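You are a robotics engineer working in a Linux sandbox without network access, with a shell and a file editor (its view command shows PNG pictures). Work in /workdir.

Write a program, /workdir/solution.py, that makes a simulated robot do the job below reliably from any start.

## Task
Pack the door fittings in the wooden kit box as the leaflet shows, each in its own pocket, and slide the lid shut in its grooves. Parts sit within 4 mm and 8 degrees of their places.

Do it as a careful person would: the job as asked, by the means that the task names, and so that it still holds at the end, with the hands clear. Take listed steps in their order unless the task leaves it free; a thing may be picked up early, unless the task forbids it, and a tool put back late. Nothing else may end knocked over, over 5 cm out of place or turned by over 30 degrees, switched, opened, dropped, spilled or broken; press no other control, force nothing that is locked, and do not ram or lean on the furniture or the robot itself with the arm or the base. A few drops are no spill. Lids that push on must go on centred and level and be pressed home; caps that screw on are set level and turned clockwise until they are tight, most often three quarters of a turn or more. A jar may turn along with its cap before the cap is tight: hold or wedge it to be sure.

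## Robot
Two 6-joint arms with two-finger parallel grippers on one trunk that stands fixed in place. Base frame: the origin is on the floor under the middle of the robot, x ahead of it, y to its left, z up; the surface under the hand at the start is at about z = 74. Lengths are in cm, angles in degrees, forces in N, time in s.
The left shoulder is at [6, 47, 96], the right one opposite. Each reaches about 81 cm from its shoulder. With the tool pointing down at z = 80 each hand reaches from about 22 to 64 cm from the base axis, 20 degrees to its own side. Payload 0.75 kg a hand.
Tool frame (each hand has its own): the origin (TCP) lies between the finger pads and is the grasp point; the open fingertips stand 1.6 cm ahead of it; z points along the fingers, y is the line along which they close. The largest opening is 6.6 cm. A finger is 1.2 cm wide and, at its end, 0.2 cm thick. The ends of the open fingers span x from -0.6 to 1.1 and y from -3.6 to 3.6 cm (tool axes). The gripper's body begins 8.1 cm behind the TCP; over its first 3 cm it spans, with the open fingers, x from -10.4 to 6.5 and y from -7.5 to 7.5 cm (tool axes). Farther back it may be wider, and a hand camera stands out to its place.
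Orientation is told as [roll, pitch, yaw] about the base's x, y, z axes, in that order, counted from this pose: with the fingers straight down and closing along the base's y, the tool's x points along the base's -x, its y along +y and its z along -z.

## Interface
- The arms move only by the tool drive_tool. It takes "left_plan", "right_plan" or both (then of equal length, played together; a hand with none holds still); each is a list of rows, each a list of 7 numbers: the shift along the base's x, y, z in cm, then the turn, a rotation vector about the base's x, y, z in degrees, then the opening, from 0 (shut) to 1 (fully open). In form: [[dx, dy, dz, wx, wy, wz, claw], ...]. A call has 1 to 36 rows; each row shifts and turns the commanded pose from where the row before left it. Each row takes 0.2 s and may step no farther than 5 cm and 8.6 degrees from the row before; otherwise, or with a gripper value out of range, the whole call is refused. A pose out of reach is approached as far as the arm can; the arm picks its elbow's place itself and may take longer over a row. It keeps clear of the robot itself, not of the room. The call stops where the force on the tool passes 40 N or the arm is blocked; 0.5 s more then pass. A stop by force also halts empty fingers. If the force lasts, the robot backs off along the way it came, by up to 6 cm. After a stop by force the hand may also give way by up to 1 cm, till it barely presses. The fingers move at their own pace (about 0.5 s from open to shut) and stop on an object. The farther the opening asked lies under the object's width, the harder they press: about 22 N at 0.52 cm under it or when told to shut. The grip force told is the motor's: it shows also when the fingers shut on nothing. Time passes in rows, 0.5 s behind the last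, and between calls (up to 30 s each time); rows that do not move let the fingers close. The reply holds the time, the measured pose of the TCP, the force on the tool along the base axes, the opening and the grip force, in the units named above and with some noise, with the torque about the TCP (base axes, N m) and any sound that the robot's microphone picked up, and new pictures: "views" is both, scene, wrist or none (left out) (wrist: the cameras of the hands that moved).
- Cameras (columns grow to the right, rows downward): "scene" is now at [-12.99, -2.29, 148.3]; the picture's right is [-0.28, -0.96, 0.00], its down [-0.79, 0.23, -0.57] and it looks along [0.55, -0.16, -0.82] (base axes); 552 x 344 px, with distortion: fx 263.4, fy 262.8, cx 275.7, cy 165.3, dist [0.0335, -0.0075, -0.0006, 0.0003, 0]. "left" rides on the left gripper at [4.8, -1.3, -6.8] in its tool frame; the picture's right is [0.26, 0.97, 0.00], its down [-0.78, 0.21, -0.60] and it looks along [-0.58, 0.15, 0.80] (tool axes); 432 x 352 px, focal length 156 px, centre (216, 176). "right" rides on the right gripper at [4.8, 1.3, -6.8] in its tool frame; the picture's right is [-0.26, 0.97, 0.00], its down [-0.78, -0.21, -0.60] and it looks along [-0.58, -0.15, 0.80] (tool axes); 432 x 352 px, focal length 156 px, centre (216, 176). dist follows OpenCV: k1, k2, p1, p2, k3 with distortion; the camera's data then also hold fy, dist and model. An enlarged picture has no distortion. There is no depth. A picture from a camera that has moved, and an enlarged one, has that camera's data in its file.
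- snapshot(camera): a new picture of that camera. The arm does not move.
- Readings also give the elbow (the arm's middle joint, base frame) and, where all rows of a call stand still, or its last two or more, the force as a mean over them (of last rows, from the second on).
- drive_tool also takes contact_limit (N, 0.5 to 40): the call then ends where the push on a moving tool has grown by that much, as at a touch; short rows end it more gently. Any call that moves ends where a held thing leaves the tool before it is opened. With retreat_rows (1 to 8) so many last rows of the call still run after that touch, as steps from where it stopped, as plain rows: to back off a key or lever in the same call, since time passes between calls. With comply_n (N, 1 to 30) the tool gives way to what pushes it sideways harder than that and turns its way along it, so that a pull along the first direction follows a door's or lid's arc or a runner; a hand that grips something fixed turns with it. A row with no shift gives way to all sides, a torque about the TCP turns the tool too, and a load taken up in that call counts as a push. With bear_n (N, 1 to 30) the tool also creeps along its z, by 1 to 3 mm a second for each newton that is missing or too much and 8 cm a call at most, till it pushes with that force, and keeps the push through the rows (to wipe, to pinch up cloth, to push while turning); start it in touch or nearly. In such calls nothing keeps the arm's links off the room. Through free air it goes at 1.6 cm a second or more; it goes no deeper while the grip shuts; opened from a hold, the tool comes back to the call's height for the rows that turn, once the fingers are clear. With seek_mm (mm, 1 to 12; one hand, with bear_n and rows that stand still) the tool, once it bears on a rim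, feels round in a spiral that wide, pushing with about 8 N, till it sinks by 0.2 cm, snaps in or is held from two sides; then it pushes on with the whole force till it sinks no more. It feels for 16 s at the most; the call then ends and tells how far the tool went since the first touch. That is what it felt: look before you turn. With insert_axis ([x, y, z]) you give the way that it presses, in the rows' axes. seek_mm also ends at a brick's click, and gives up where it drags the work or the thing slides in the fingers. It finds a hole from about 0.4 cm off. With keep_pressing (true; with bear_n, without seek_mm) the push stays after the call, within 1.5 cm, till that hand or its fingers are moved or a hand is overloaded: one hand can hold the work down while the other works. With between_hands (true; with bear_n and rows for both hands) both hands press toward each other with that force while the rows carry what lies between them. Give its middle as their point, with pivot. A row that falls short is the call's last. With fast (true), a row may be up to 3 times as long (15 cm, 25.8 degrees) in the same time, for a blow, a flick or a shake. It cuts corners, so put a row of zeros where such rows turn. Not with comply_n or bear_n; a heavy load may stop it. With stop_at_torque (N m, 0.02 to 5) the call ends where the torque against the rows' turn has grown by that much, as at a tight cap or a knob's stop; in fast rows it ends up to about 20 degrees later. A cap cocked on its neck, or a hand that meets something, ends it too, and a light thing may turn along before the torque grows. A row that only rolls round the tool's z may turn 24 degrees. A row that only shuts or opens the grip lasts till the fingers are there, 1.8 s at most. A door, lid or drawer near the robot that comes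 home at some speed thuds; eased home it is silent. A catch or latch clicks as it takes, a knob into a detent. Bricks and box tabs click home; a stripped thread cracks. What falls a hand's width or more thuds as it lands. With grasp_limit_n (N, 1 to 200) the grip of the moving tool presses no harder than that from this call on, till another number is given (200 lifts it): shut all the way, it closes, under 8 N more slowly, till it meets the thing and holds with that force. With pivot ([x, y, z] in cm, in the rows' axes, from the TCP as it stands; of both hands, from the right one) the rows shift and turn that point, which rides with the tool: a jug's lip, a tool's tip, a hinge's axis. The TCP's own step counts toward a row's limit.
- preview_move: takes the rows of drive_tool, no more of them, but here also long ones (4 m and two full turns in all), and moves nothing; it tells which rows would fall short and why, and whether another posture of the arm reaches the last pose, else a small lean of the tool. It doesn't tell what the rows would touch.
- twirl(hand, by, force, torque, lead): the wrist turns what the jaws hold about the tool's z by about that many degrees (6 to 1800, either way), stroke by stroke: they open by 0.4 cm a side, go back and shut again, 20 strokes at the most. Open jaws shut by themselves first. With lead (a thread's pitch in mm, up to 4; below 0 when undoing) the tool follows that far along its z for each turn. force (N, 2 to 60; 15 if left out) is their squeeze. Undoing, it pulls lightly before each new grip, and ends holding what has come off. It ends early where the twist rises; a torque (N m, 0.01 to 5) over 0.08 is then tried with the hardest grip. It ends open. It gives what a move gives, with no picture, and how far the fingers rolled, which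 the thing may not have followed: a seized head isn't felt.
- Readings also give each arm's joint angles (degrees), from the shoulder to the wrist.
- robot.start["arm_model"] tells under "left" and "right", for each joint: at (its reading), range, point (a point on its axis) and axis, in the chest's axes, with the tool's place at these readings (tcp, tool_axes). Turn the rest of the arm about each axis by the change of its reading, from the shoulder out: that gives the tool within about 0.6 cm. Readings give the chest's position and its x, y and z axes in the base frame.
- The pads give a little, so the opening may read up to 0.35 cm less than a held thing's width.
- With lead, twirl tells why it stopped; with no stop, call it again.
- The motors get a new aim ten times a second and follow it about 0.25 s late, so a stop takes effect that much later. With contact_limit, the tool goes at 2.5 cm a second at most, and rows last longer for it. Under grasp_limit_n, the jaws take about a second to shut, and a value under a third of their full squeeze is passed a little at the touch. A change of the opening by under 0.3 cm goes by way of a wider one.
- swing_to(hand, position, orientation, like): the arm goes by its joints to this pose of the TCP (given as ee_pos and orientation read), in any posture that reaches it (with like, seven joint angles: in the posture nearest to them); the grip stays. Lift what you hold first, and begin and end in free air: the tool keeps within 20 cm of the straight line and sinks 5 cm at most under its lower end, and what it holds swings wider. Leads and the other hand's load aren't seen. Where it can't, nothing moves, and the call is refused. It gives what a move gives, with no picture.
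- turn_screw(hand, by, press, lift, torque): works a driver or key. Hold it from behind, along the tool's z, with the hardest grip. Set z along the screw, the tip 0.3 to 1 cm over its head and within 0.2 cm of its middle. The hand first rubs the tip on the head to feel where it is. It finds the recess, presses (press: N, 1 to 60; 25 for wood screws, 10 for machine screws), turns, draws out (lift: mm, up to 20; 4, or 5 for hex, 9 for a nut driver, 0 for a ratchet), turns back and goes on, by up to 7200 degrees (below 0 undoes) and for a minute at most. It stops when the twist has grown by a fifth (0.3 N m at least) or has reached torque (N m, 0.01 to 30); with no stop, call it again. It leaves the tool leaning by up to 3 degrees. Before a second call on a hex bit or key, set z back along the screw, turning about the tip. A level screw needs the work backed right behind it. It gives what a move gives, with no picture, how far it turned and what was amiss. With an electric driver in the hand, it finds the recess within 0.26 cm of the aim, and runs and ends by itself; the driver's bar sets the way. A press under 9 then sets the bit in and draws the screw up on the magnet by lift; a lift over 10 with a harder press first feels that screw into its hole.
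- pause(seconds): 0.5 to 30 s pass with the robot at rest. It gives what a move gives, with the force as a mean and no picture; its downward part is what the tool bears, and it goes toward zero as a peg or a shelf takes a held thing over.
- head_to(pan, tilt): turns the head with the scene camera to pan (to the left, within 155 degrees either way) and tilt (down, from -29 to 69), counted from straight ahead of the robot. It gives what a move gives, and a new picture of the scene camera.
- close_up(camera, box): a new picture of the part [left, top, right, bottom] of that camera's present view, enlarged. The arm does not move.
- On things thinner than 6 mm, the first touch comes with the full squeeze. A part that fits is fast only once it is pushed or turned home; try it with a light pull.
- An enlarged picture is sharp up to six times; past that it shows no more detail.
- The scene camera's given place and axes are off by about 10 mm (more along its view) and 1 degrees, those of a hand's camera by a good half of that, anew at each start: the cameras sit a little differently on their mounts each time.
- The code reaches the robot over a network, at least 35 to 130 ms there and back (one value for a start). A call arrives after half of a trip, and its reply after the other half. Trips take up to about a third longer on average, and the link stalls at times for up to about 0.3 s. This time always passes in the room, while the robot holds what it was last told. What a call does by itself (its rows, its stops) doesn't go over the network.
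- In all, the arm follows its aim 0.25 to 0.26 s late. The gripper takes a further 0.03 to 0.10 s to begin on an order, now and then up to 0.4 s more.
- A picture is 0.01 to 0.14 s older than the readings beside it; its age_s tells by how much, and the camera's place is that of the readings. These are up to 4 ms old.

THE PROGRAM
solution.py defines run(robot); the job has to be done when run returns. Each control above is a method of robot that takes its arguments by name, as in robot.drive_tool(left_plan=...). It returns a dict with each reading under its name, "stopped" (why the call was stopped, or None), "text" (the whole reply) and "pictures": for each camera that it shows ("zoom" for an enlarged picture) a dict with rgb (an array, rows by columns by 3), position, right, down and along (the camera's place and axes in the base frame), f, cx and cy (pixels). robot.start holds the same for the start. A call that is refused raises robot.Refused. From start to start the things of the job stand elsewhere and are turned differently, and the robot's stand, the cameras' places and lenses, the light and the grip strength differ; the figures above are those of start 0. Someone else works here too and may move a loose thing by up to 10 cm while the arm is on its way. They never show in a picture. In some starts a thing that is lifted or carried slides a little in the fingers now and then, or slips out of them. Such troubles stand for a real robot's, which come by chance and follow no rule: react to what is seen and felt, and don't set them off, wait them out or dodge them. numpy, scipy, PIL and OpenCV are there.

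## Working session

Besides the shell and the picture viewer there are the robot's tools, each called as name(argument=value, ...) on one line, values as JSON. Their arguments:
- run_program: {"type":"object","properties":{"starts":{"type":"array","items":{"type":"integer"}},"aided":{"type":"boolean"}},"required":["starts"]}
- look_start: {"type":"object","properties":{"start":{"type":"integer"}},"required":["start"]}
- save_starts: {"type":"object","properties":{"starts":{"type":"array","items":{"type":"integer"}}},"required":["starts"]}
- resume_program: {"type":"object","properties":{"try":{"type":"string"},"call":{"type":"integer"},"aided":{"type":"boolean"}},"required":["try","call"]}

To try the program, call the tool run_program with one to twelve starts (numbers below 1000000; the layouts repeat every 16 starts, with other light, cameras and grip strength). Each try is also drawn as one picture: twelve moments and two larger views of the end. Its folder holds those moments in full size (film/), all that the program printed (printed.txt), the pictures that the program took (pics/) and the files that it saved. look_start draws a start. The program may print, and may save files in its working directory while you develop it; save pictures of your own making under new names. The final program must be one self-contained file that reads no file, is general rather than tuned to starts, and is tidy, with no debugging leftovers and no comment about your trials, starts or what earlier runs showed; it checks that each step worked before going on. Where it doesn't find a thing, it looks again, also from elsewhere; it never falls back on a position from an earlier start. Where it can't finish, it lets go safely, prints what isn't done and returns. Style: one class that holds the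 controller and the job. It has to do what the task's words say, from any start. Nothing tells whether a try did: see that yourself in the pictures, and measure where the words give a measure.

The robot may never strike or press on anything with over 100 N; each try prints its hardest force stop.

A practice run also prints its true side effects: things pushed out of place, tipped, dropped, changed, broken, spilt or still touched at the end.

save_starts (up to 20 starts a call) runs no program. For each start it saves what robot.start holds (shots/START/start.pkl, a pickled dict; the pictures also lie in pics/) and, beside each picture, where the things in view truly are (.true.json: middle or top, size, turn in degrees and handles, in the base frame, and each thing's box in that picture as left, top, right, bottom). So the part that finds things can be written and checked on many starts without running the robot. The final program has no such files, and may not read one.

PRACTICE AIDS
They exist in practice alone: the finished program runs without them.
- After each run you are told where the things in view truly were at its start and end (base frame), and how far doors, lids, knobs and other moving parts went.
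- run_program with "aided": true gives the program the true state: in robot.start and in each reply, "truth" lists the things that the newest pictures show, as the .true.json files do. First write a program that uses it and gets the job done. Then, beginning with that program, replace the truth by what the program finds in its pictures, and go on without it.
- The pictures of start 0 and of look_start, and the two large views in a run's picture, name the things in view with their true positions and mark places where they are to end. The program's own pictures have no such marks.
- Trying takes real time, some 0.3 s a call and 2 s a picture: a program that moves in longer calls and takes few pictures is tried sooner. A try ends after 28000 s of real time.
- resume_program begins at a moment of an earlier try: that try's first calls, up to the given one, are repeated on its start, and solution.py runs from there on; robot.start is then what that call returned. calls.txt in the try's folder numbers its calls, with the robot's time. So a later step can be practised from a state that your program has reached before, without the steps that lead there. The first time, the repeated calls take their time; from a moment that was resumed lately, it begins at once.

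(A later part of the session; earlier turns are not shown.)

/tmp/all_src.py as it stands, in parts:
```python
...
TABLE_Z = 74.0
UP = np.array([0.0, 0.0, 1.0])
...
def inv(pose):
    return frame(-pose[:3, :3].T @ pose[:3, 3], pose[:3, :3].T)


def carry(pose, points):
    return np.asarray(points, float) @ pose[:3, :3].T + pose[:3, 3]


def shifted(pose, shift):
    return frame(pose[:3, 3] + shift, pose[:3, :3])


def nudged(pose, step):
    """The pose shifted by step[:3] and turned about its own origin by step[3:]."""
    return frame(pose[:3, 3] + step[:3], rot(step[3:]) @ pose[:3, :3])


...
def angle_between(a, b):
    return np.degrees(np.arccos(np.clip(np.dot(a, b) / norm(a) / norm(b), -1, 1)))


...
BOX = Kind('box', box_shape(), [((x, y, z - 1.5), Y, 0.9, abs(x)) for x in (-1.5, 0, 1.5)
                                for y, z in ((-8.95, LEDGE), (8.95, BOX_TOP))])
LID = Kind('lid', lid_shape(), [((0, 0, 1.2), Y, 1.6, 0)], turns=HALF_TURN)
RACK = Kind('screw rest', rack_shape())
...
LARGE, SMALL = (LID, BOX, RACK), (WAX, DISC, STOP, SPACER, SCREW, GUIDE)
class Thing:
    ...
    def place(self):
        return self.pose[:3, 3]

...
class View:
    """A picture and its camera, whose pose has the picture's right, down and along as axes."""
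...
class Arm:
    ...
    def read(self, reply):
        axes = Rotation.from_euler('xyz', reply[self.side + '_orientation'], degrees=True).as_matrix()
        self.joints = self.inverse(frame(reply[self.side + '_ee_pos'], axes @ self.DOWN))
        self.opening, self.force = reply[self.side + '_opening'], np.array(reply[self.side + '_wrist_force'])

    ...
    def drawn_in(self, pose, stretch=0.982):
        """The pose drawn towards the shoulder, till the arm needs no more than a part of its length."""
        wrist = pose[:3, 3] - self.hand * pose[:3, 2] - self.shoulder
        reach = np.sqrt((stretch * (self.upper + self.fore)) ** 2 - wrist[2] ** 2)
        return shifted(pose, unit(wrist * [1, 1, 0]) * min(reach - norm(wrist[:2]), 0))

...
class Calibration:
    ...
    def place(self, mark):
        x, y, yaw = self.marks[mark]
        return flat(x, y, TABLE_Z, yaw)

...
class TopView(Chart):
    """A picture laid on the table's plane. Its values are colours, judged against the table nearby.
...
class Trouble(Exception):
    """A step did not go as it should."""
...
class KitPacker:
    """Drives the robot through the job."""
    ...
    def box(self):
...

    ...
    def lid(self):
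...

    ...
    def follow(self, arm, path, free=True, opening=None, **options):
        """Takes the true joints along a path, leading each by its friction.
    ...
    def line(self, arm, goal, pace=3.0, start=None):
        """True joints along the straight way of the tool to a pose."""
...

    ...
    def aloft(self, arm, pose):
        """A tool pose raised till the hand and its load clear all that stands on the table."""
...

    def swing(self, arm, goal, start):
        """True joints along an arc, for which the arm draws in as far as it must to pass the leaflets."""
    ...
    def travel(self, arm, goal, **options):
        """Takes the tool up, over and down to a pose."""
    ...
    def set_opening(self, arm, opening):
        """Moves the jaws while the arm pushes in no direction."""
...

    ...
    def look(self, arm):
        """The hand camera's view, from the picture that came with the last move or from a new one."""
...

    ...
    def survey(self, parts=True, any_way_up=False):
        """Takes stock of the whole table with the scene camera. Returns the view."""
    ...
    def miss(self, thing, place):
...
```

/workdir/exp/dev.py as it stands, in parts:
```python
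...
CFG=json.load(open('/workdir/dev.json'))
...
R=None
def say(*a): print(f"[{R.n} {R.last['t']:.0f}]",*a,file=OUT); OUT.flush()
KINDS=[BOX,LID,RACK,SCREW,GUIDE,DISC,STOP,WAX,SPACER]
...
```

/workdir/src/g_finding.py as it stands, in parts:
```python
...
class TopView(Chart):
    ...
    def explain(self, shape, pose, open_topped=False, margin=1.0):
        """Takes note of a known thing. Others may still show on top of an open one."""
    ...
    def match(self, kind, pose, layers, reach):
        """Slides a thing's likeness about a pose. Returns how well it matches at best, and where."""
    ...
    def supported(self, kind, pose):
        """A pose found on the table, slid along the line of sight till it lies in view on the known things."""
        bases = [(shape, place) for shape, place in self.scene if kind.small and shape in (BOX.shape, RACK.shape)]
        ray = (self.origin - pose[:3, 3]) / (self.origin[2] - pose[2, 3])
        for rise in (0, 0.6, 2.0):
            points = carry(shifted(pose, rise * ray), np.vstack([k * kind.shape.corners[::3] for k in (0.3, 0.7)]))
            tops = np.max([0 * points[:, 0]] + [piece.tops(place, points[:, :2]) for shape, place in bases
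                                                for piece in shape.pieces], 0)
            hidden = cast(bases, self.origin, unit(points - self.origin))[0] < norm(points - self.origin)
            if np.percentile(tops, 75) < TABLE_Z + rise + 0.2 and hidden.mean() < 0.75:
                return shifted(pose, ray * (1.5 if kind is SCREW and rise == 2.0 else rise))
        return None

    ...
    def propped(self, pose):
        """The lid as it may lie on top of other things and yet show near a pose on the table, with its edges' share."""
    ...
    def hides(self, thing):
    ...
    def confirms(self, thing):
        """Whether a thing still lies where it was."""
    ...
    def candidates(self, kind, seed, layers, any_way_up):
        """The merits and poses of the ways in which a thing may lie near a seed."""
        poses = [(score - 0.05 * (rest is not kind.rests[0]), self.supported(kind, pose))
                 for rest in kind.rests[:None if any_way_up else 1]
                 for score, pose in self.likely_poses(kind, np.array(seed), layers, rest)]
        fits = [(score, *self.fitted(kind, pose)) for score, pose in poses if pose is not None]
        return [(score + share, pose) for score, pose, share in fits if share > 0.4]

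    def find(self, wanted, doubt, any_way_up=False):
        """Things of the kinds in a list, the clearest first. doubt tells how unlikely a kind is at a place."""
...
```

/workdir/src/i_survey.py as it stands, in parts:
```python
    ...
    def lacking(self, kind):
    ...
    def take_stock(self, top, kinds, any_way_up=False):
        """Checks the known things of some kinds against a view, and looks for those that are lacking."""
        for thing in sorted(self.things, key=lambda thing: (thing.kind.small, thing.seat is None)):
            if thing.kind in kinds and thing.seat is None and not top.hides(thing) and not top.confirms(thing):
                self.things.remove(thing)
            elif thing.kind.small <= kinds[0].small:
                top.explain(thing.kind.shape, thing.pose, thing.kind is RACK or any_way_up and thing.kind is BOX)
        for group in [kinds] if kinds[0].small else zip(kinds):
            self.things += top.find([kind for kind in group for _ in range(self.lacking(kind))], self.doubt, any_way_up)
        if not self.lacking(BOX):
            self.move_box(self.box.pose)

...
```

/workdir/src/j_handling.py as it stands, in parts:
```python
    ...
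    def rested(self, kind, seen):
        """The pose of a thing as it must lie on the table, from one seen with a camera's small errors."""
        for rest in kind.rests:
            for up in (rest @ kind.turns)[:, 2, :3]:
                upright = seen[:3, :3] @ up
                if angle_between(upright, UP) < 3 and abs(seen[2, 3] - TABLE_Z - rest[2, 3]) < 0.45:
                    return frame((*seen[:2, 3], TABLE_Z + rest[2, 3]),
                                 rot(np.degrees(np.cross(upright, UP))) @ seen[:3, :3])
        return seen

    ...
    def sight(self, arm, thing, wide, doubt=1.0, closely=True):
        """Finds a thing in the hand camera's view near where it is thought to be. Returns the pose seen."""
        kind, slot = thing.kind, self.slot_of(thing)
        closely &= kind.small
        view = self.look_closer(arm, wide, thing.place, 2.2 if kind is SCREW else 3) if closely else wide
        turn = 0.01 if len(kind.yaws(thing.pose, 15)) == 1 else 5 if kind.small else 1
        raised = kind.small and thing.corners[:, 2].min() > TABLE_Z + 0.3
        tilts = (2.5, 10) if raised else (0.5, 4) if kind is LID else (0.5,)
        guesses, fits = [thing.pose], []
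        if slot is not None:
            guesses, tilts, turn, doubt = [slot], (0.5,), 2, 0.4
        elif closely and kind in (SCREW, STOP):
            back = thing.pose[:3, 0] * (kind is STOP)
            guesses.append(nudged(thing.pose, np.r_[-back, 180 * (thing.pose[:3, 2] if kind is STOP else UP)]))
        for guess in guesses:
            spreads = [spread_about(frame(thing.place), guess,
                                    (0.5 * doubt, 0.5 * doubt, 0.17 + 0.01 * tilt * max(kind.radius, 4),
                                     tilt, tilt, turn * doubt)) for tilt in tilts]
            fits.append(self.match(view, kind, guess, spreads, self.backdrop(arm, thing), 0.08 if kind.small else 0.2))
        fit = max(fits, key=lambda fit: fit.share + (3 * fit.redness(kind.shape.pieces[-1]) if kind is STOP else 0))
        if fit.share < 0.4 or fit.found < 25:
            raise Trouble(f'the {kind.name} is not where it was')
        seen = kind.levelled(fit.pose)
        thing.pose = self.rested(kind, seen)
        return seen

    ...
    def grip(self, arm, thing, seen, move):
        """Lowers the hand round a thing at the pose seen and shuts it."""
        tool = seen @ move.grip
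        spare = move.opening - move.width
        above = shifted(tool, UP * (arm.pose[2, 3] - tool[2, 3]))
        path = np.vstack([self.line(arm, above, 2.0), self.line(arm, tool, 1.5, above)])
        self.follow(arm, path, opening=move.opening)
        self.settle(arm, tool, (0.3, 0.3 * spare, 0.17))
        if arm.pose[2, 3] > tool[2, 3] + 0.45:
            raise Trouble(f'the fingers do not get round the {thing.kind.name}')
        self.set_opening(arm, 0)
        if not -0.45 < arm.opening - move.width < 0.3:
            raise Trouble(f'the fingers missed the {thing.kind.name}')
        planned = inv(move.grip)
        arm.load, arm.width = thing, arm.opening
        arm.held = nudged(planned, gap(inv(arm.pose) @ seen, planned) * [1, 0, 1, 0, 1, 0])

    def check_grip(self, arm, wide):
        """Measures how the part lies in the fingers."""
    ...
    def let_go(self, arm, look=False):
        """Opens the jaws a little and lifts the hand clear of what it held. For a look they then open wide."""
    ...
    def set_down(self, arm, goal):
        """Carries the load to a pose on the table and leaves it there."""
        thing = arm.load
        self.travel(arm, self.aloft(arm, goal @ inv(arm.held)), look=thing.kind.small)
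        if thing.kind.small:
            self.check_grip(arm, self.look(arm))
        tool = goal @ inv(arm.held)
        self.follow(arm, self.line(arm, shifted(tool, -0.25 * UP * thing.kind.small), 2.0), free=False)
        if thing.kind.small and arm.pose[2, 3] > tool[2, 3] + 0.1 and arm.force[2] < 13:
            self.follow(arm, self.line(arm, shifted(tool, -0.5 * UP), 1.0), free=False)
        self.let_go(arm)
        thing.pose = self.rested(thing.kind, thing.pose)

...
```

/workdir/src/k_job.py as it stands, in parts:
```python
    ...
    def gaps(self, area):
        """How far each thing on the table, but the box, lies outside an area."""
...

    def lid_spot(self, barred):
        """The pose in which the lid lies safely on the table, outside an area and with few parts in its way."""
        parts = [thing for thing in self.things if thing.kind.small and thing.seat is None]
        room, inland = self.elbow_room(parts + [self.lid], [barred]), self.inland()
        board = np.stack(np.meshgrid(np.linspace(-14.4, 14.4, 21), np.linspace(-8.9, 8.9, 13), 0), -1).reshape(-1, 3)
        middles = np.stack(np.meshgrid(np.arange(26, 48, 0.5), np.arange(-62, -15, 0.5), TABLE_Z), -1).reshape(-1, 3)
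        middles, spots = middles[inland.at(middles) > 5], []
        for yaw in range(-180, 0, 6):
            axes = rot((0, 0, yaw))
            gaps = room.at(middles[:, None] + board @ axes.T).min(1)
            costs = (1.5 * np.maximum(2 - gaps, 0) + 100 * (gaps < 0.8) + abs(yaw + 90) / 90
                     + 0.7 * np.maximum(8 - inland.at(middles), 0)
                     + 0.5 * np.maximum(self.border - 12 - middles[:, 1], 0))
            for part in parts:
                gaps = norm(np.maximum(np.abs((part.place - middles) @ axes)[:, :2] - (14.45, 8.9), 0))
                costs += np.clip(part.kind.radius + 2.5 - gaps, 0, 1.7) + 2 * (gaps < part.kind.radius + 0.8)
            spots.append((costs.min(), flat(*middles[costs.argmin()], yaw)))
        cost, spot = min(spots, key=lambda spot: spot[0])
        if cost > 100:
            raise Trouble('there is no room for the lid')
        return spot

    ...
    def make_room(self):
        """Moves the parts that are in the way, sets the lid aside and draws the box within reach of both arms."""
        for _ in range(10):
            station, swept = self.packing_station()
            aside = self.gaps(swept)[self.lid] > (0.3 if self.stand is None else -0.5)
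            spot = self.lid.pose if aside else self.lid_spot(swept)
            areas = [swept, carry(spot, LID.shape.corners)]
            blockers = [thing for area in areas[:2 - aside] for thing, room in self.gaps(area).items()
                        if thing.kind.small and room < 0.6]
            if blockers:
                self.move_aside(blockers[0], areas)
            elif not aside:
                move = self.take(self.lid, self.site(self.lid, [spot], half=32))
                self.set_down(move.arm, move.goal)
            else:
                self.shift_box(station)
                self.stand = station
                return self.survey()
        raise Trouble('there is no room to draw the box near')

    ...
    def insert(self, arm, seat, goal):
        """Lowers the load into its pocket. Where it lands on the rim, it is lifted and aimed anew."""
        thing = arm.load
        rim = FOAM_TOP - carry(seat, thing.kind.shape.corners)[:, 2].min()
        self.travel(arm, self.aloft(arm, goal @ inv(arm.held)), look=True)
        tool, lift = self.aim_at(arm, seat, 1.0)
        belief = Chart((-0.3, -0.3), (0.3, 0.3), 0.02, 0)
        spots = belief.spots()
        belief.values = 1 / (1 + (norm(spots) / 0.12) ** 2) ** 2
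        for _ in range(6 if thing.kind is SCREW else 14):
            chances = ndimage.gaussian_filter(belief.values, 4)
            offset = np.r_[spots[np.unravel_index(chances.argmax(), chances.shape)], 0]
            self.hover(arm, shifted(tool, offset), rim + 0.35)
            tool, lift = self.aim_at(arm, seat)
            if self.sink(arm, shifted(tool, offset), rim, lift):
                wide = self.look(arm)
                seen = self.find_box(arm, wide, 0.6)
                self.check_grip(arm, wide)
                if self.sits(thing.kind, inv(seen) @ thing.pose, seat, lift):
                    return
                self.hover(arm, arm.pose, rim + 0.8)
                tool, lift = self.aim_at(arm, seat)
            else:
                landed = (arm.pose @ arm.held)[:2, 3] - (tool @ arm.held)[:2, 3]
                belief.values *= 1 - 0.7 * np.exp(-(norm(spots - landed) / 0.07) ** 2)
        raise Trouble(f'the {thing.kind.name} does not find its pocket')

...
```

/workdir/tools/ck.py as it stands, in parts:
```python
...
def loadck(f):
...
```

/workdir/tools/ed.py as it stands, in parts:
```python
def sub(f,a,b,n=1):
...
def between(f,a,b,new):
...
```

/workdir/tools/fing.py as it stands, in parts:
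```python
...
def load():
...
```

```bash
cd /workdir && python3 - <<'E'
exec(open('/workdir/tools/ed.py').read())
sub('src/g_finding.py','''        return [(score + share, pose) for score, pose, share in fits if share > 0.4]
''','''        if kind is LID and fits and fits[0][0] > 0.42 and fits[0][2] < 0.7:
            pose, share = self.propped(fits[0][1])
            fits += [(self.match(kind, pose, layers, 0.3)[0] - 0.25, pose, share)] * int(share > 0.55)
        return [(score + share, pose) for score, pose, share in fits if share > 0.4]
''')
sub('src/g_finding.py','''        bases = [(shape, place) for shape, place in self.scene if kind.small and shape in (BOX.shape, RACK.shape)]
''','''        bases = [(base.shape, place) for shape, place in self.scene for base in LARGE
                 if kind.small and shape is base.shape]
''')
between('src/i_survey.py',"        for thing in sorted(self.things, key=lambda thing: (thing.kind.small, thing.seat is None)):","        if not self.lacking(BOX):",'''        def explain(thing):
            top.explain(thing.kind.shape, thing.pose, thing.kind is RACK or any_way_up and not thing.kind.small)

        for thing in self.things:
            if thing.kind.small <= kinds[0].small and (thing.kind not in kinds or thing.seat is not None):
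                explain(thing)
        for group in [kinds] if kinds[0].small else zip(kinds):
            for thing in [thing for thing in self.things if thing.kind in group and thing.seat is None]:
                if top.hides(thing) or top.confirms(thing):
                    explain(thing)
                else:
                    self.things.remove(thing)
            self.things += top.find([kind for kind in group for _ in range(self.lacking(kind))], self.doubt, any_way_up)
''')
sub('src/j_handling.py',"        if fit.share < 0.4 or fit.found < 25:\n            raise Trouble(f'the {kind.name} is not where it was')\n        seen =","        if fit.share < (0.4 if kind.small else 0.55) or fit.found < 25:\n            raise Trouble(f'the {kind.name} is not where it was')\n        seen =")
sub('src/j_handling.py','''        above = shifted(tool, UP * (arm.pose[2, 3] - tool[2, 3]))
        path = np.vstack([self.line(arm, above, 2.0), self.line(arm, tool, 1.5, above)])
        self.follow(arm, path, opening=move.opening)''','''        way = seen[:3, 2] / seen[2, 2] if thing.kind is LID else UP
        above = shifted(tool, way * (arm.pose[2, 3] - tool[2, 3]))
        path = np.vstack([self.line(arm, above, 2.0), self.line(arm, tool, 1.5, above)])
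        self.follow(arm, path, opening=move.opening)''')
sub('src/k_job.py','''    def lid_spot(self, barred):
        """The pose in which the lid lies safely on the table, outside an area and with few parts in its way."""
        parts = [thing for thing in self.things if thing.kind.small and thing.seat is None]
''','''    def under_lid(self, thing):
        return (np.abs(carry(inv(self.lid.pose), thing.place) + 5 * UP) < (15.5, 10, 5)).all()

    def lid_spot(self, barred):
        """The pose in which the lid lies safely on the table, outside an area and with few parts in its way."""
        parts = [thing for thing in self.things if thing.kind.small and thing.seat is None
                 and (not self.under_lid(thing) or self.lid in (arm.load for arm in self.arms))]
''')
sub('src/k_job.py','''            aside = self.gaps(swept)[self.lid] > (0.3 if self.stand is None else -0.5)
''','''            aside = (self.gaps(swept)[self.lid] > (0.3 if self.stand is None else -0.5)
                     and self.lid.place[2] < TABLE_Z + 0.4)
''')
sub('src/k_job.py','''                        if thing.kind.small and room < 0.6]
''','''                        if thing.kind.small and room < 0.6 and not self.under_lid(thing)]
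''')
E
grep -n "self.lid in" src/k_job.py
```

```text
41:                 and (not self.under_lid(thing) or self.lid in (arm.load for arm in self.arms))]
```

```bash
cd /workdir && python3 - <<'E'
exec(open('/workdir/tools/ed.py').read())
sub('src/k_job.py','''        parts = [thing for thing in self.things if thing.kind.small and thing.seat is None
                 and (not self.under_lid(thing) or self.lid in (arm.load for arm in self.arms))]
''','''        parts = [thing for thing in self.things if thing.kind.small and thing.seat is None and not self.under_lid(thing)]
''')
E
cat >> exp/e7.py <<'E'
# practice of recoveries: let things fall on purpose
RNG=[None]; DROPS=dict(CFG.get('drop',{}))
def rng():
    if RNG[0] is None: RNG[0]=np.random.default_rng(int(abs(R.start['left_ee_pos'][0])*1000))
    return RNG[0]
def fall(s,arm,xy,turn=0):
    th=arm.load; tool=nudged(arm.pose,np.r_[np.array(xy)-(arm.pose@arm.held)[:2,3],0,0,0,turn])
    s.travel(arm,arm.drawn_in(s.aloft(arm,tool))); say('DROP',th.kind.name,(arm.pose@arm.held)[:3,3])
    s.set_opening(arm,4.5); arm.load=None; s.miss(th,arm.pose[:3,3]); raise Trouble('dropped on purpose')
_sd=KitPacker.set_down
def set_down(s,arm,goal):
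    if arm.load.kind is LID and DROPS.get('lid',0)>0:
        DROPS['lid']-=1; r=rng(); near=[t for t in s.things if t.kind.small and t.place[1]<0 and t.place[0]<56]
        if r.random()<.55 or not near: xy=s.box.place[:2]+(r.uniform(-14,-5),r.uniform(-20,-2))
        else: xy=near[r.integers(len(near))].place[:2]+r.uniform(-6,6,2)
        fall(s,arm,(max(xy[0],36),max(xy[1],-30)),r.uniform(-20,20))
    return _sd(s,arm,goal)
KitPacker.set_down=set_down
_tl=KitPacker.thread_lid
def thread_lid(s,arm):
    if DROPS.get('close',0)>0:
        DROPS['close']-=1; r=rng(); fall(s,arm,s.lid.place[:2]*0+(arm.pose@arm.held)[:2,3]+(r.uniform(3,16),r.uniform(-6,2)),r.uniform(-10,10))
    return _tl(s,arm)
KitPacker.thread_lid=thread_lid
_ins2=KitPacker.insert
def insert(s,arm,seat,goal):
    if arm is s.right and DROPS.get('part',0)>0 and rng().random()<.5:
        DROPS['part']-=1; fall(s,arm,carry(s.lid.pose,(rng().uniform(-9,9),rng().uniform(-5,5),0))[:2])
    return _ins2(s,arm,seat,goal)
KitPacker.insert=insert
E
cat > /tmp/t2.py <<'E'
import sys; sys.argv=sys.argv[:1]
exec(open('/workdir/tools/ck.py').read())
import time
np.set_printoptions(precision=1,suppress=True)
for r,c,o in (('032_start57',33,49),('032_start57',33,60),('032_start58',222,233)):
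    k=loadck(f'runs/{r}/dbg/ck{c}.pkl'); f=f'/workdir/runs/{r}/dbg/over{o}.png'
    p,pose=pickle.load(open(f[:-4]+'.pkl','rb')); p['rgb']=cv2.imread(f)[:,:,::-1]; v=View(p,pose)
    k.overview=lambda:v; k.search=lambda *a:None; t=time.time(); k.survey(any_way_up=True)
    print(r,o,time.time()-t,[(th.kind.name,th.place,k.under_lid(th)) for th in k.things if th.seat is None and (th.place[1]<0 or not th.kind.small)],[(x.name,k.lacking(x)) for x in KINDS if k.lacking(x)])
E
python3 /tmp/t2.py; awk 'length>120{print FILENAME": "FNR}' src/*.py
```

```text
032_start57 49 8.794650077819824 [('box', array([58.8,  6.8, 74. ]), np.False_), ('screw rest', array([53.9, 34.6, 74. ]), np.False_), ('track stop', array([ 45.3, -19.9,  75.8]), np.True_), ('anti-jump disc', array([ 61.2, -32. ,  74.9]), np.False_), ('track stop', array([ 73.2, -18.1,  75.8]), np.False_), ('anti-jump disc', array([ 55.7, -12.6,  74.9]), np.False_), ('wax pot', array([ 44.7, -32.3,  76.3]), np.False_), ('floor guide', array([ 57.1, -22.4,  75.7]), np.False_), ('lid', array([ 41.5, -14.2,  77.5]), np.False_)] []
032_start57 60 11.89888596534729 [('box', array([58.8,  6.8, 74. ]), np.False_), ('screw rest', array([53.9, 34.6, 74. ]), np.False_), ('track stop', array([ 45.3, -19.9,  75.8]), np.True_), ('anti-jump disc', array([ 61.2, -32. ,  74.9]), np.False_), ('track stop', array([ 73.2, -18.1,  75.8]), np.False_), ('anti-jump disc', array([ 55.7, -12.6,  74.9]), np.False_), ('wax pot', array([ 44.7, -32.3,  76.3]), np.False_), ('floor guide', array([ 57.1, -22.4,  75.7]), np.False_), ('lid', array([ 42.2, -13.6,  77.7]), np.True_)] []
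032_start58 233 18.001620769500732 [('lid', array([ 30.9, -33. ,  74.7]), np.False_), ('box', array([35.7,  5.2, 74. ]), np.False_), ('screw rest', array([53.1, 32.6, 74. ]), np.False_), ('wax pot', array([ 36.4, -12. ,  76.3]), np.False_), ('track stop', array([ 77.1, -23.1,  75.8]), np.False_)] []
src/k_job.py: 40
```

```bash
cd /workdir && sed -n '/^\[3[4-9] /,/^\[53 /p' runs/032_start58/out.txt | cut -c1-220 | head -20; python3 - <<'E'
import pickle,numpy as np
L=pickle.load(open('/workdir/runs/032_start58/dbg/log.pkl','rb'))
for n,name,kw,r in L[37:46]:
    t=[t for t in r.get('truth') or [] if 'lid' in t['name']]
    print(n,name,len(kw.get('right_plan',[])),r.get('right_ee_pos'),r.get('right_orientation'),r.get('right_wrist_force'),r.get('right_opening'),t and (t[0]['centre'],t[0]['yaw'],t[0]['tilt']))
print(np.round(np.array(L[39][2]['right_plan']),2))
E
grep -h "force on the tool passed" runs/03[0-2]_*/out.txt | grep STOP | cut -c1-110 | wc -l;  grep -H "force on the tool passed" runs/0{29,30,31,32}_*/out.txt | grep TROUBLE | sed 's/(the readings.*in \[/[/' | cut -c1-200
```

```text
[34 119]   search box lacking 0
[34 119]   search lid lacking 0
[34 119] stock lid:0.2 box:0.3 spacer:0.3 screw:0.4 screw:0.5 spacer:0.3 screw:0.3 disc:0.1 stop:0.2 disc:0.2 stop:0.2 pot:0.1 spacer:0.4 spacer:0.3 guide:0.2 screw:0.4 lacking []
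[34 119] CK 34 room
[34 119]   lid_spot [ 31. -33.] -78 inland 6.8 room 2.2
[36 161]     fit 036_222_lid 0.96 268 [ 0.    0.06  0.05 -0.02  0.38  0.01]
[37 165]   settle miss(tool) [ 0.16 -0.24 -0.02] [0.06 0.1  0.15]
[38 166]   grip lid at [36.26  7.36 74.  ] right cost 1.6 tilt 19 final True op 3.3->1.54 held-plan [0.13 0.   0.02 0.   0.15 0.  ]
[40 173]   STOP stopped in row 9 (right hand): the force on the tool passed its limit at 40 N (the readings are from after the stop); the commanded pose is now the measured one
[40 173] TROUBLE stopped in row 9 (right hand): the force on the tool passed its limit at 40 N (the readings are from after the stop); the commanded pose is now the measured one in ['make_room', 'g', 'set_down', 'follow'
[42 176]   lid_spot [ 31. -33.] -78 inland 6.8 room 2.2
[46 184]   set_down [ 31. -33.  74.] -78
[53 192]   search box lacking 0
38 drive_tool 2 [36.75, 6.35, 76.48] [-2.4, 20.2, -94.8] [-7.5, -12.3, -0.8] 1.54 ([36.7, 7.3, 75.3], -90.0, 0)
39 drive_tool 21 [31.25, -33.73, 87.16] [-1.6, 20.7, -82.6] [9.8, 3.5, -4.6] 1.54 ([31.0, -32.9, 84.8], -78.0, 0)
40 drive_tool 9 [31.33, -33.92, 77.1] [-0.6, 20.7, -82.6] [-2.5, -0.1, 4.3] 1.54 ([31.0, -33.1, 75.2], -79.0, 0)
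41 drive_tool 0 [31.33, -33.91, 77.11] [-0.6, 20.7, -82.6] [-2.8, 0.0, 3.3] 1.54 ([31.0, -33.1, 75.2], -79.0, 0)
42 drive_tool 8 [31.14, -33.9, 86.92] [-0.9, 20.8, -82.5] [1.0, 0.2, -10.5] 1.54 ([30.9, -33.1, 85.0], -78.0, 0)
43 drive_tool 1 [31.39, -33.9, 86.68] [-1.5, 20.3, -82.9] [-8.7, -3.0, -2.2] 1.54 ([31.1, -33.1, 84.7], -79.0, 1)
44 drive_tool 8 [31.22, -33.97, 77.08] [-0.7, 20.9, -82.6] [-4.4, -6.5, 28.1] 1.54 ([30.9, -33.1, 75.2], -78.0, 0)
45 drive_tool 2 [31.06, -33.97, 76.93] [-1.1, 20.8, -82.9] [3.6, 0.6, -8.3] 2.24 ([30.9, -33.1, 75.2], -78.0, 0)
46 drive_tool 6 [31.17, -33.79, 84.41] [-0.7, 20.8, -82.9] [-0.5, 0.4, -8.6] 2.24 ([30.9, -33.1, 75.2], -78.0, 0)
[[-0.29 -0.04 -1.68 -0.46  1.74  0.07  0.  ]
 [ 0.02 -0.1  -1.6  -0.09 -0.06 -0.19  0.  ]
 [-0.01 -0.06 -2.   -0.12 -0.07 -0.09  0.  ]
 [-0.01 -0.06 -2.   -0.12 -0.07 -0.08  0.  ]
 [-0.01 -0.06 -2.   -0.13 -0.07 -0.08  0.  ]
 [-0.01 -0.05 -1.41 -0.09 -0.05 -0.05  0.  ]
 [-0.   -0.02 -0.63 -0.04 -0.02 -0.02  0.  ]
 [-0.   -0.01 -0.29 -0.02 -0.01 -0.01  0.  ]
 [-0.   -0.   -0.02 -0.   -0.   -0.    0.  ]]
19
runs/029_start15/out.txt:[47 159] TROUBLE stopped in row 9 (right hand): the force on the tool passed its limit at 40 N ['make_room', 'g', 'set_down', 'follow']
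runs/030_start29/out.txt:[205 535] TROUBLE stopped in row 8 (right hand): the force on the tool passed its limit at 52 N ['make_room', 'g', 'set_down', 'follow']
runs/030_start29/out.txt:[209 542] TROUBLE stopped in row 8 (right hand): the force on the tool passed its limit at 40 N ['free_hand', 'g', 'set_down', 'follow']
runs/030_start29/out.txt:[213 550] TROUBLE stopped in row 8 (right hand): the force on the tool passed its limit at 44 N ['free_hand', 'g', 'set_down', 'follow']
runs/030_start29/out.txt:[217 558] TROUBLE stopped in row 9 (right hand): the force on the tool passed its limit at 40 N ['free_hand', 'g', 'set_down', 'follow']
runs/030_start29/out.txt:[221 566] TROUBLE stopped in row 9 (right hand): the force on the tool passed its limit at 40 N ['free_hand', 'g', 'set_down', 'follow']
runs/030_start29/out.txt:[225 574] TROUBLE stopped in row 9 (right hand): the force on the tool passed its limit at 52 N ['free_hand', 'g', 'set_down', 'follow']
runs/030_start29/out.txt:[229 581] TROUBLE stopped in row 9 (right hand): the force on the tool passed its limit at 46 N ['free_hand', 'g', 'set_down', 'follow']
runs/030_start29/out.txt:[233 589] TROUBLE stopped in row 8 (right hand): the force on the tool passed its limit at 43 N ['free_hand', 'g', 'set_down', 'follow']
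runs/030_start29/out.txt:[237 597] TROUBLE stopped in row 8 (right hand): the force on the tool passed its limit at 40 N ['free_hand', 'g', 'set_down', 'follow']
runs/030_start29/out.txt:[241 606] TROUBLE stopped in row 8 (right hand): the force on the tool passed its limit at 40 N ['free_hand', 'g', 'set_down', 'follow']
runs/030_start29/out.txt:[245 614] TROUBLE stopped in row 8 (right hand): the force on the tool passed its limit at 44 N ['free_hand', 'g', 'set_down', 'follow']
runs/030_start29/out.txt:[249 621] TROUBLE stopped in row 8 (right hand): the force on the tool passed its limit at 44 N ['free_hand', 'g', 'set_down', 'follow']
runs/030_start29/out.txt:[253 629] TROUBLE stopped in row 8 (right hand): the force on the tool passed its limit at 45 N ['free_hand', 'g', 'set_down', 'follow']
runs/030_start29/out.txt:[257 637] TROUBLE stopped in row 8 (right hand): the force on the tool passed its limit at 40 N ['free_hand', 'g', 'set_down', 'follow']
runs/030_start29/out.txt:[261 645] TROUBLE stopped in row 8 (right hand): the force on the tool passed its limit at 48 N ['free_hand', 'g', 'set_down', 'follow']
runs/030_start29/out.txt:[265 653] TROUBLE stopped in row 8 (right hand): the force on the tool passed its limit at 42 N ['free_hand', 'g', 'set_down', 'follow']
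runs/032_start57/out.txt:[52 202] TROUBLE stopped in row 10 (right hand): the force on the tool passed its limit at 59 N ['take', 'g', 'grip', 'follow']
runs/032_start58/out.txt:[40 173] TROUBLE stopped in row 9 (right hand): the force on the tool passed its limit at 40 N ['make_room', 'g', 'set_down', 'follow']
```

```bash
cd /workdir && python3 - <<'E'
exec(open('/workdir/tools/ed.py').read())
sub('src/k_job.py','''        parts = [thing for thing in self.things if thing.kind.small and thing.seat is None and not self.under_lid(thing)]
''','''        parts = [part for part in self.things if part.kind.small and part.seat is None and not self.under_lid(part)]
''')
between('src/j_handling.py',"        self.travel(arm, self.aloft(arm, goal @ inv(arm.held)), look=thing.kind.small)","        self.let_go(arm)\n        thing.pose = self.rested",'''        self.travel(arm, self.aloft(arm, goal @ inv(arm.held)), look=True)
        self.check_grip(arm, self.look(arm))
        tool = goal @ inv(arm.held)
        self.follow(arm, self.line(arm, shifted(tool, UP * (-0.25 if thing.kind.small else 0.2)), 2.0), free=False)
        if thing.kind.small and arm.pose[2, 3] > tool[2, 3] + 0.1 and arm.force[2] < 13:
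            self.follow(arm, self.line(arm, shifted(tool, -0.5 * UP), 1.0), free=False)
''')
sub('src/j_handling.py','''                upright = seen[:3, :3] @ up
                if angle_between(upright, UP) < 3 and abs(seen[2, 3] - TABLE_Z - rest[2, 3]) < 0.45:
''','''                upright, height = seen[:3, :3] @ up, seen[2, 3] - TABLE_Z - rest[2, 3]
                if angle_between(upright, UP) < 3 and abs(height) < (0.45 if kind.small else 1.0):
''')
E
echo '{"ck":"/workdir/runs/032_start58/dbg/ck233.pkl"}' > dev.json; python3 tools/build.py exp/dev.py exp/e7.py; awk 'length>120{print FILENAME": "FNR}' src/*.py
```

```text
2617 lines
```

resume_program(try="032_start58", call=233, aided=true)

```text
start 58: the program ran to its end; ended at 1006 s after 227 calls; force stops 1, the hardest at 40 N; side effects: none; picture: runs/033_start58/film.png
truly, at the start (base frame, cm): wooden kit box middle [59.6, 6.9, 77.4], turned -96.0 degrees; sliding lid middle [36.5, 7.3, 75.2], turned -90.0 degrees; wall spacer middle [31.1, 40.8, 75.9], turned -1.0 degrees; wall spacer middle [44.7, 35.6, 75.9], turned 11.0 degrees; wall spacer middle [44.0, 29.2, 75.9], turned -8.0 degrees; wall spacer middle [37.0, 25.5, 75.9], turned 27.0 degrees; coach screw middle [31.3, 27.2, 74.6], turned -3.0 degrees; coach screw middle [55.3, 41.7, 74.6], turned 86.0 degrees; coach screw middle [35.0, 34.3, 74.6], turned -76.0 degrees; coach screw middle [61.5, 31.3, 74.6], turned -49.0 degrees; track stop middle [53.0, -13.5, 75.8], turned -121.0 degrees; track stop middle [68.7, -18.1, 75.8], turned -11.0 degrees; anti-jump disc middle [44.4, -29.8, 74.9], turned -13.0 degrees; anti-jump disc middle [42.5, -17.9, 74.9], turned -13.0 degrees; floor guide middle [51.8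, -23.4, 75.7], turned 158.0 degrees; wax pot middle [36.5, -12.0, 76.3], turned 153.0 degrees
truly, at the end (base frame, cm): wooden kit box middle [48.6, -4.5, 77.4], turned -86.0 degrees; sliding lid middle [48.2, -4.5, 80.8], turned -86.0 degrees; wall spacer middle [54.2, -6.7, 76.5], turned -176.0 degrees; wall spacer middle [53.7, 2.4, 76.5], turned -10.0 degrees; wall spacer middle [54.0, -2.1, 76.5], turned -12.0 degrees; wall spacer middle [53.5, 7.0, 76.5], turned -108.0 degrees; coach screw middle [44.6, 1.5, 76.0], turned -86.0 degrees; coach screw middle [44.7, -1.3, 76.0], turned -86.0 degrees; track stop middle [48.9, -7.2, 76.4], turned -87.0 degrees; wax pot middle [54.5, -14.1, 76.9], turned -129.0 degrees
```

```bash
cd /workdir && grep -vE '  fit |search .* lacking 0|settle|sits|sink' runs/033_start58/out.txt | cut -c1-200 | head -24; echo '{"drop":{"lid":2,"close":1,"part":1}}' > dev.json
```

```text
[233 546] CK 233 pack
[233 546] TROUBLE there is no way to grip the track stop in ['persist', 'pack', 'pack', 'take']
[238 560]   plan_drag [ 76.06 -23.46  78.83] tilt 52 way [-3.9  -2.25  0.  ] [-3.18  9.48  0.  ]
[243 573]   drag track stop [ 77.02 -23.14  75.8 ]
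[243 573]   free_up track stop [ 77.02 -23.14  75.8 ]
[251 590] stock lid:0.2 box:0.3 spacer:0.2 spacer:0.3 pot:0.1 spacer:0.4 spacer:0.3 stop:0.2 lacking []
[251 590]   recover 
[251 590] CK 251 pack
[257 615]   grip track stop at [ 73.38 -25.39  75.8 ] right cost 13.4 tilt 40 final False op 4.1->2.34 held-plan [-0.25  0.    0.08  0.   -0.35  0.  ]
[263 633]   set_down [ 48.12 -31.12  75.8 ] 120
[267 642]   grip track stop at [ 48.35 -31.05  75.8 ] right cost 0.4 tilt 0 final True op 4.1->2.34 held-plan [ 0.02  0.   -0.08  0.   -0.41  0.  ]
[288 671]   inspect track stop seated True TRUE [-0.   -0.03 -0.05] yaw -180 tilt 0
[288 671] CK 288 pack
[292 679]   grip wax pot at [ 36.32 -11.96  76.3 ] right cost 1.4 tilt 0 final True op 3.8->1.95 held-plan [-0.08  0.    0.07  0.   -0.15  0.  ]
[317 716]   inspect wax pot seated True TRUE [-0.09  0.07 -0.05] yaw -42 tilt 0
[317 716] CK 317 pack
[323 736]   grip wall spacer at [36.73 25.53 75.91] left cost 3.5 tilt 20 final True op 4.3->2.53 held-plan [0.1  0.   0.1  0.   0.05 0.  ]
[340 760]   inspect wall spacer seated True TRUE [ 0.    0.01 -0.05] yaw -21 tilt 0
[340 760] CK 340 pack
[344 770]   grip wall spacer at [44.48 35.79 75.91] left cost 0.5 tilt 0 final True op 4.3->2.53 held-plan [-0.02  0.   -0.01  0.   -0.26  0.  ]
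[357 788]   inspect wall spacer seated True TRUE [ 0.1  -0.01 -0.05] yaw 76 tilt 0
[357 788] CK 357 pack
[361 796]   grip wall spacer at [43.77 29.29 75.91] left cost 0.4 tilt 0 final True op 4.3->2.53 held-plan [-0.01  0.   -0.16  0.    0.06  0.  ]
[374 814]   inspect wall spacer seated True TRUE [-0.09 -0.14 -0.05] yaw 75 tilt 0
```

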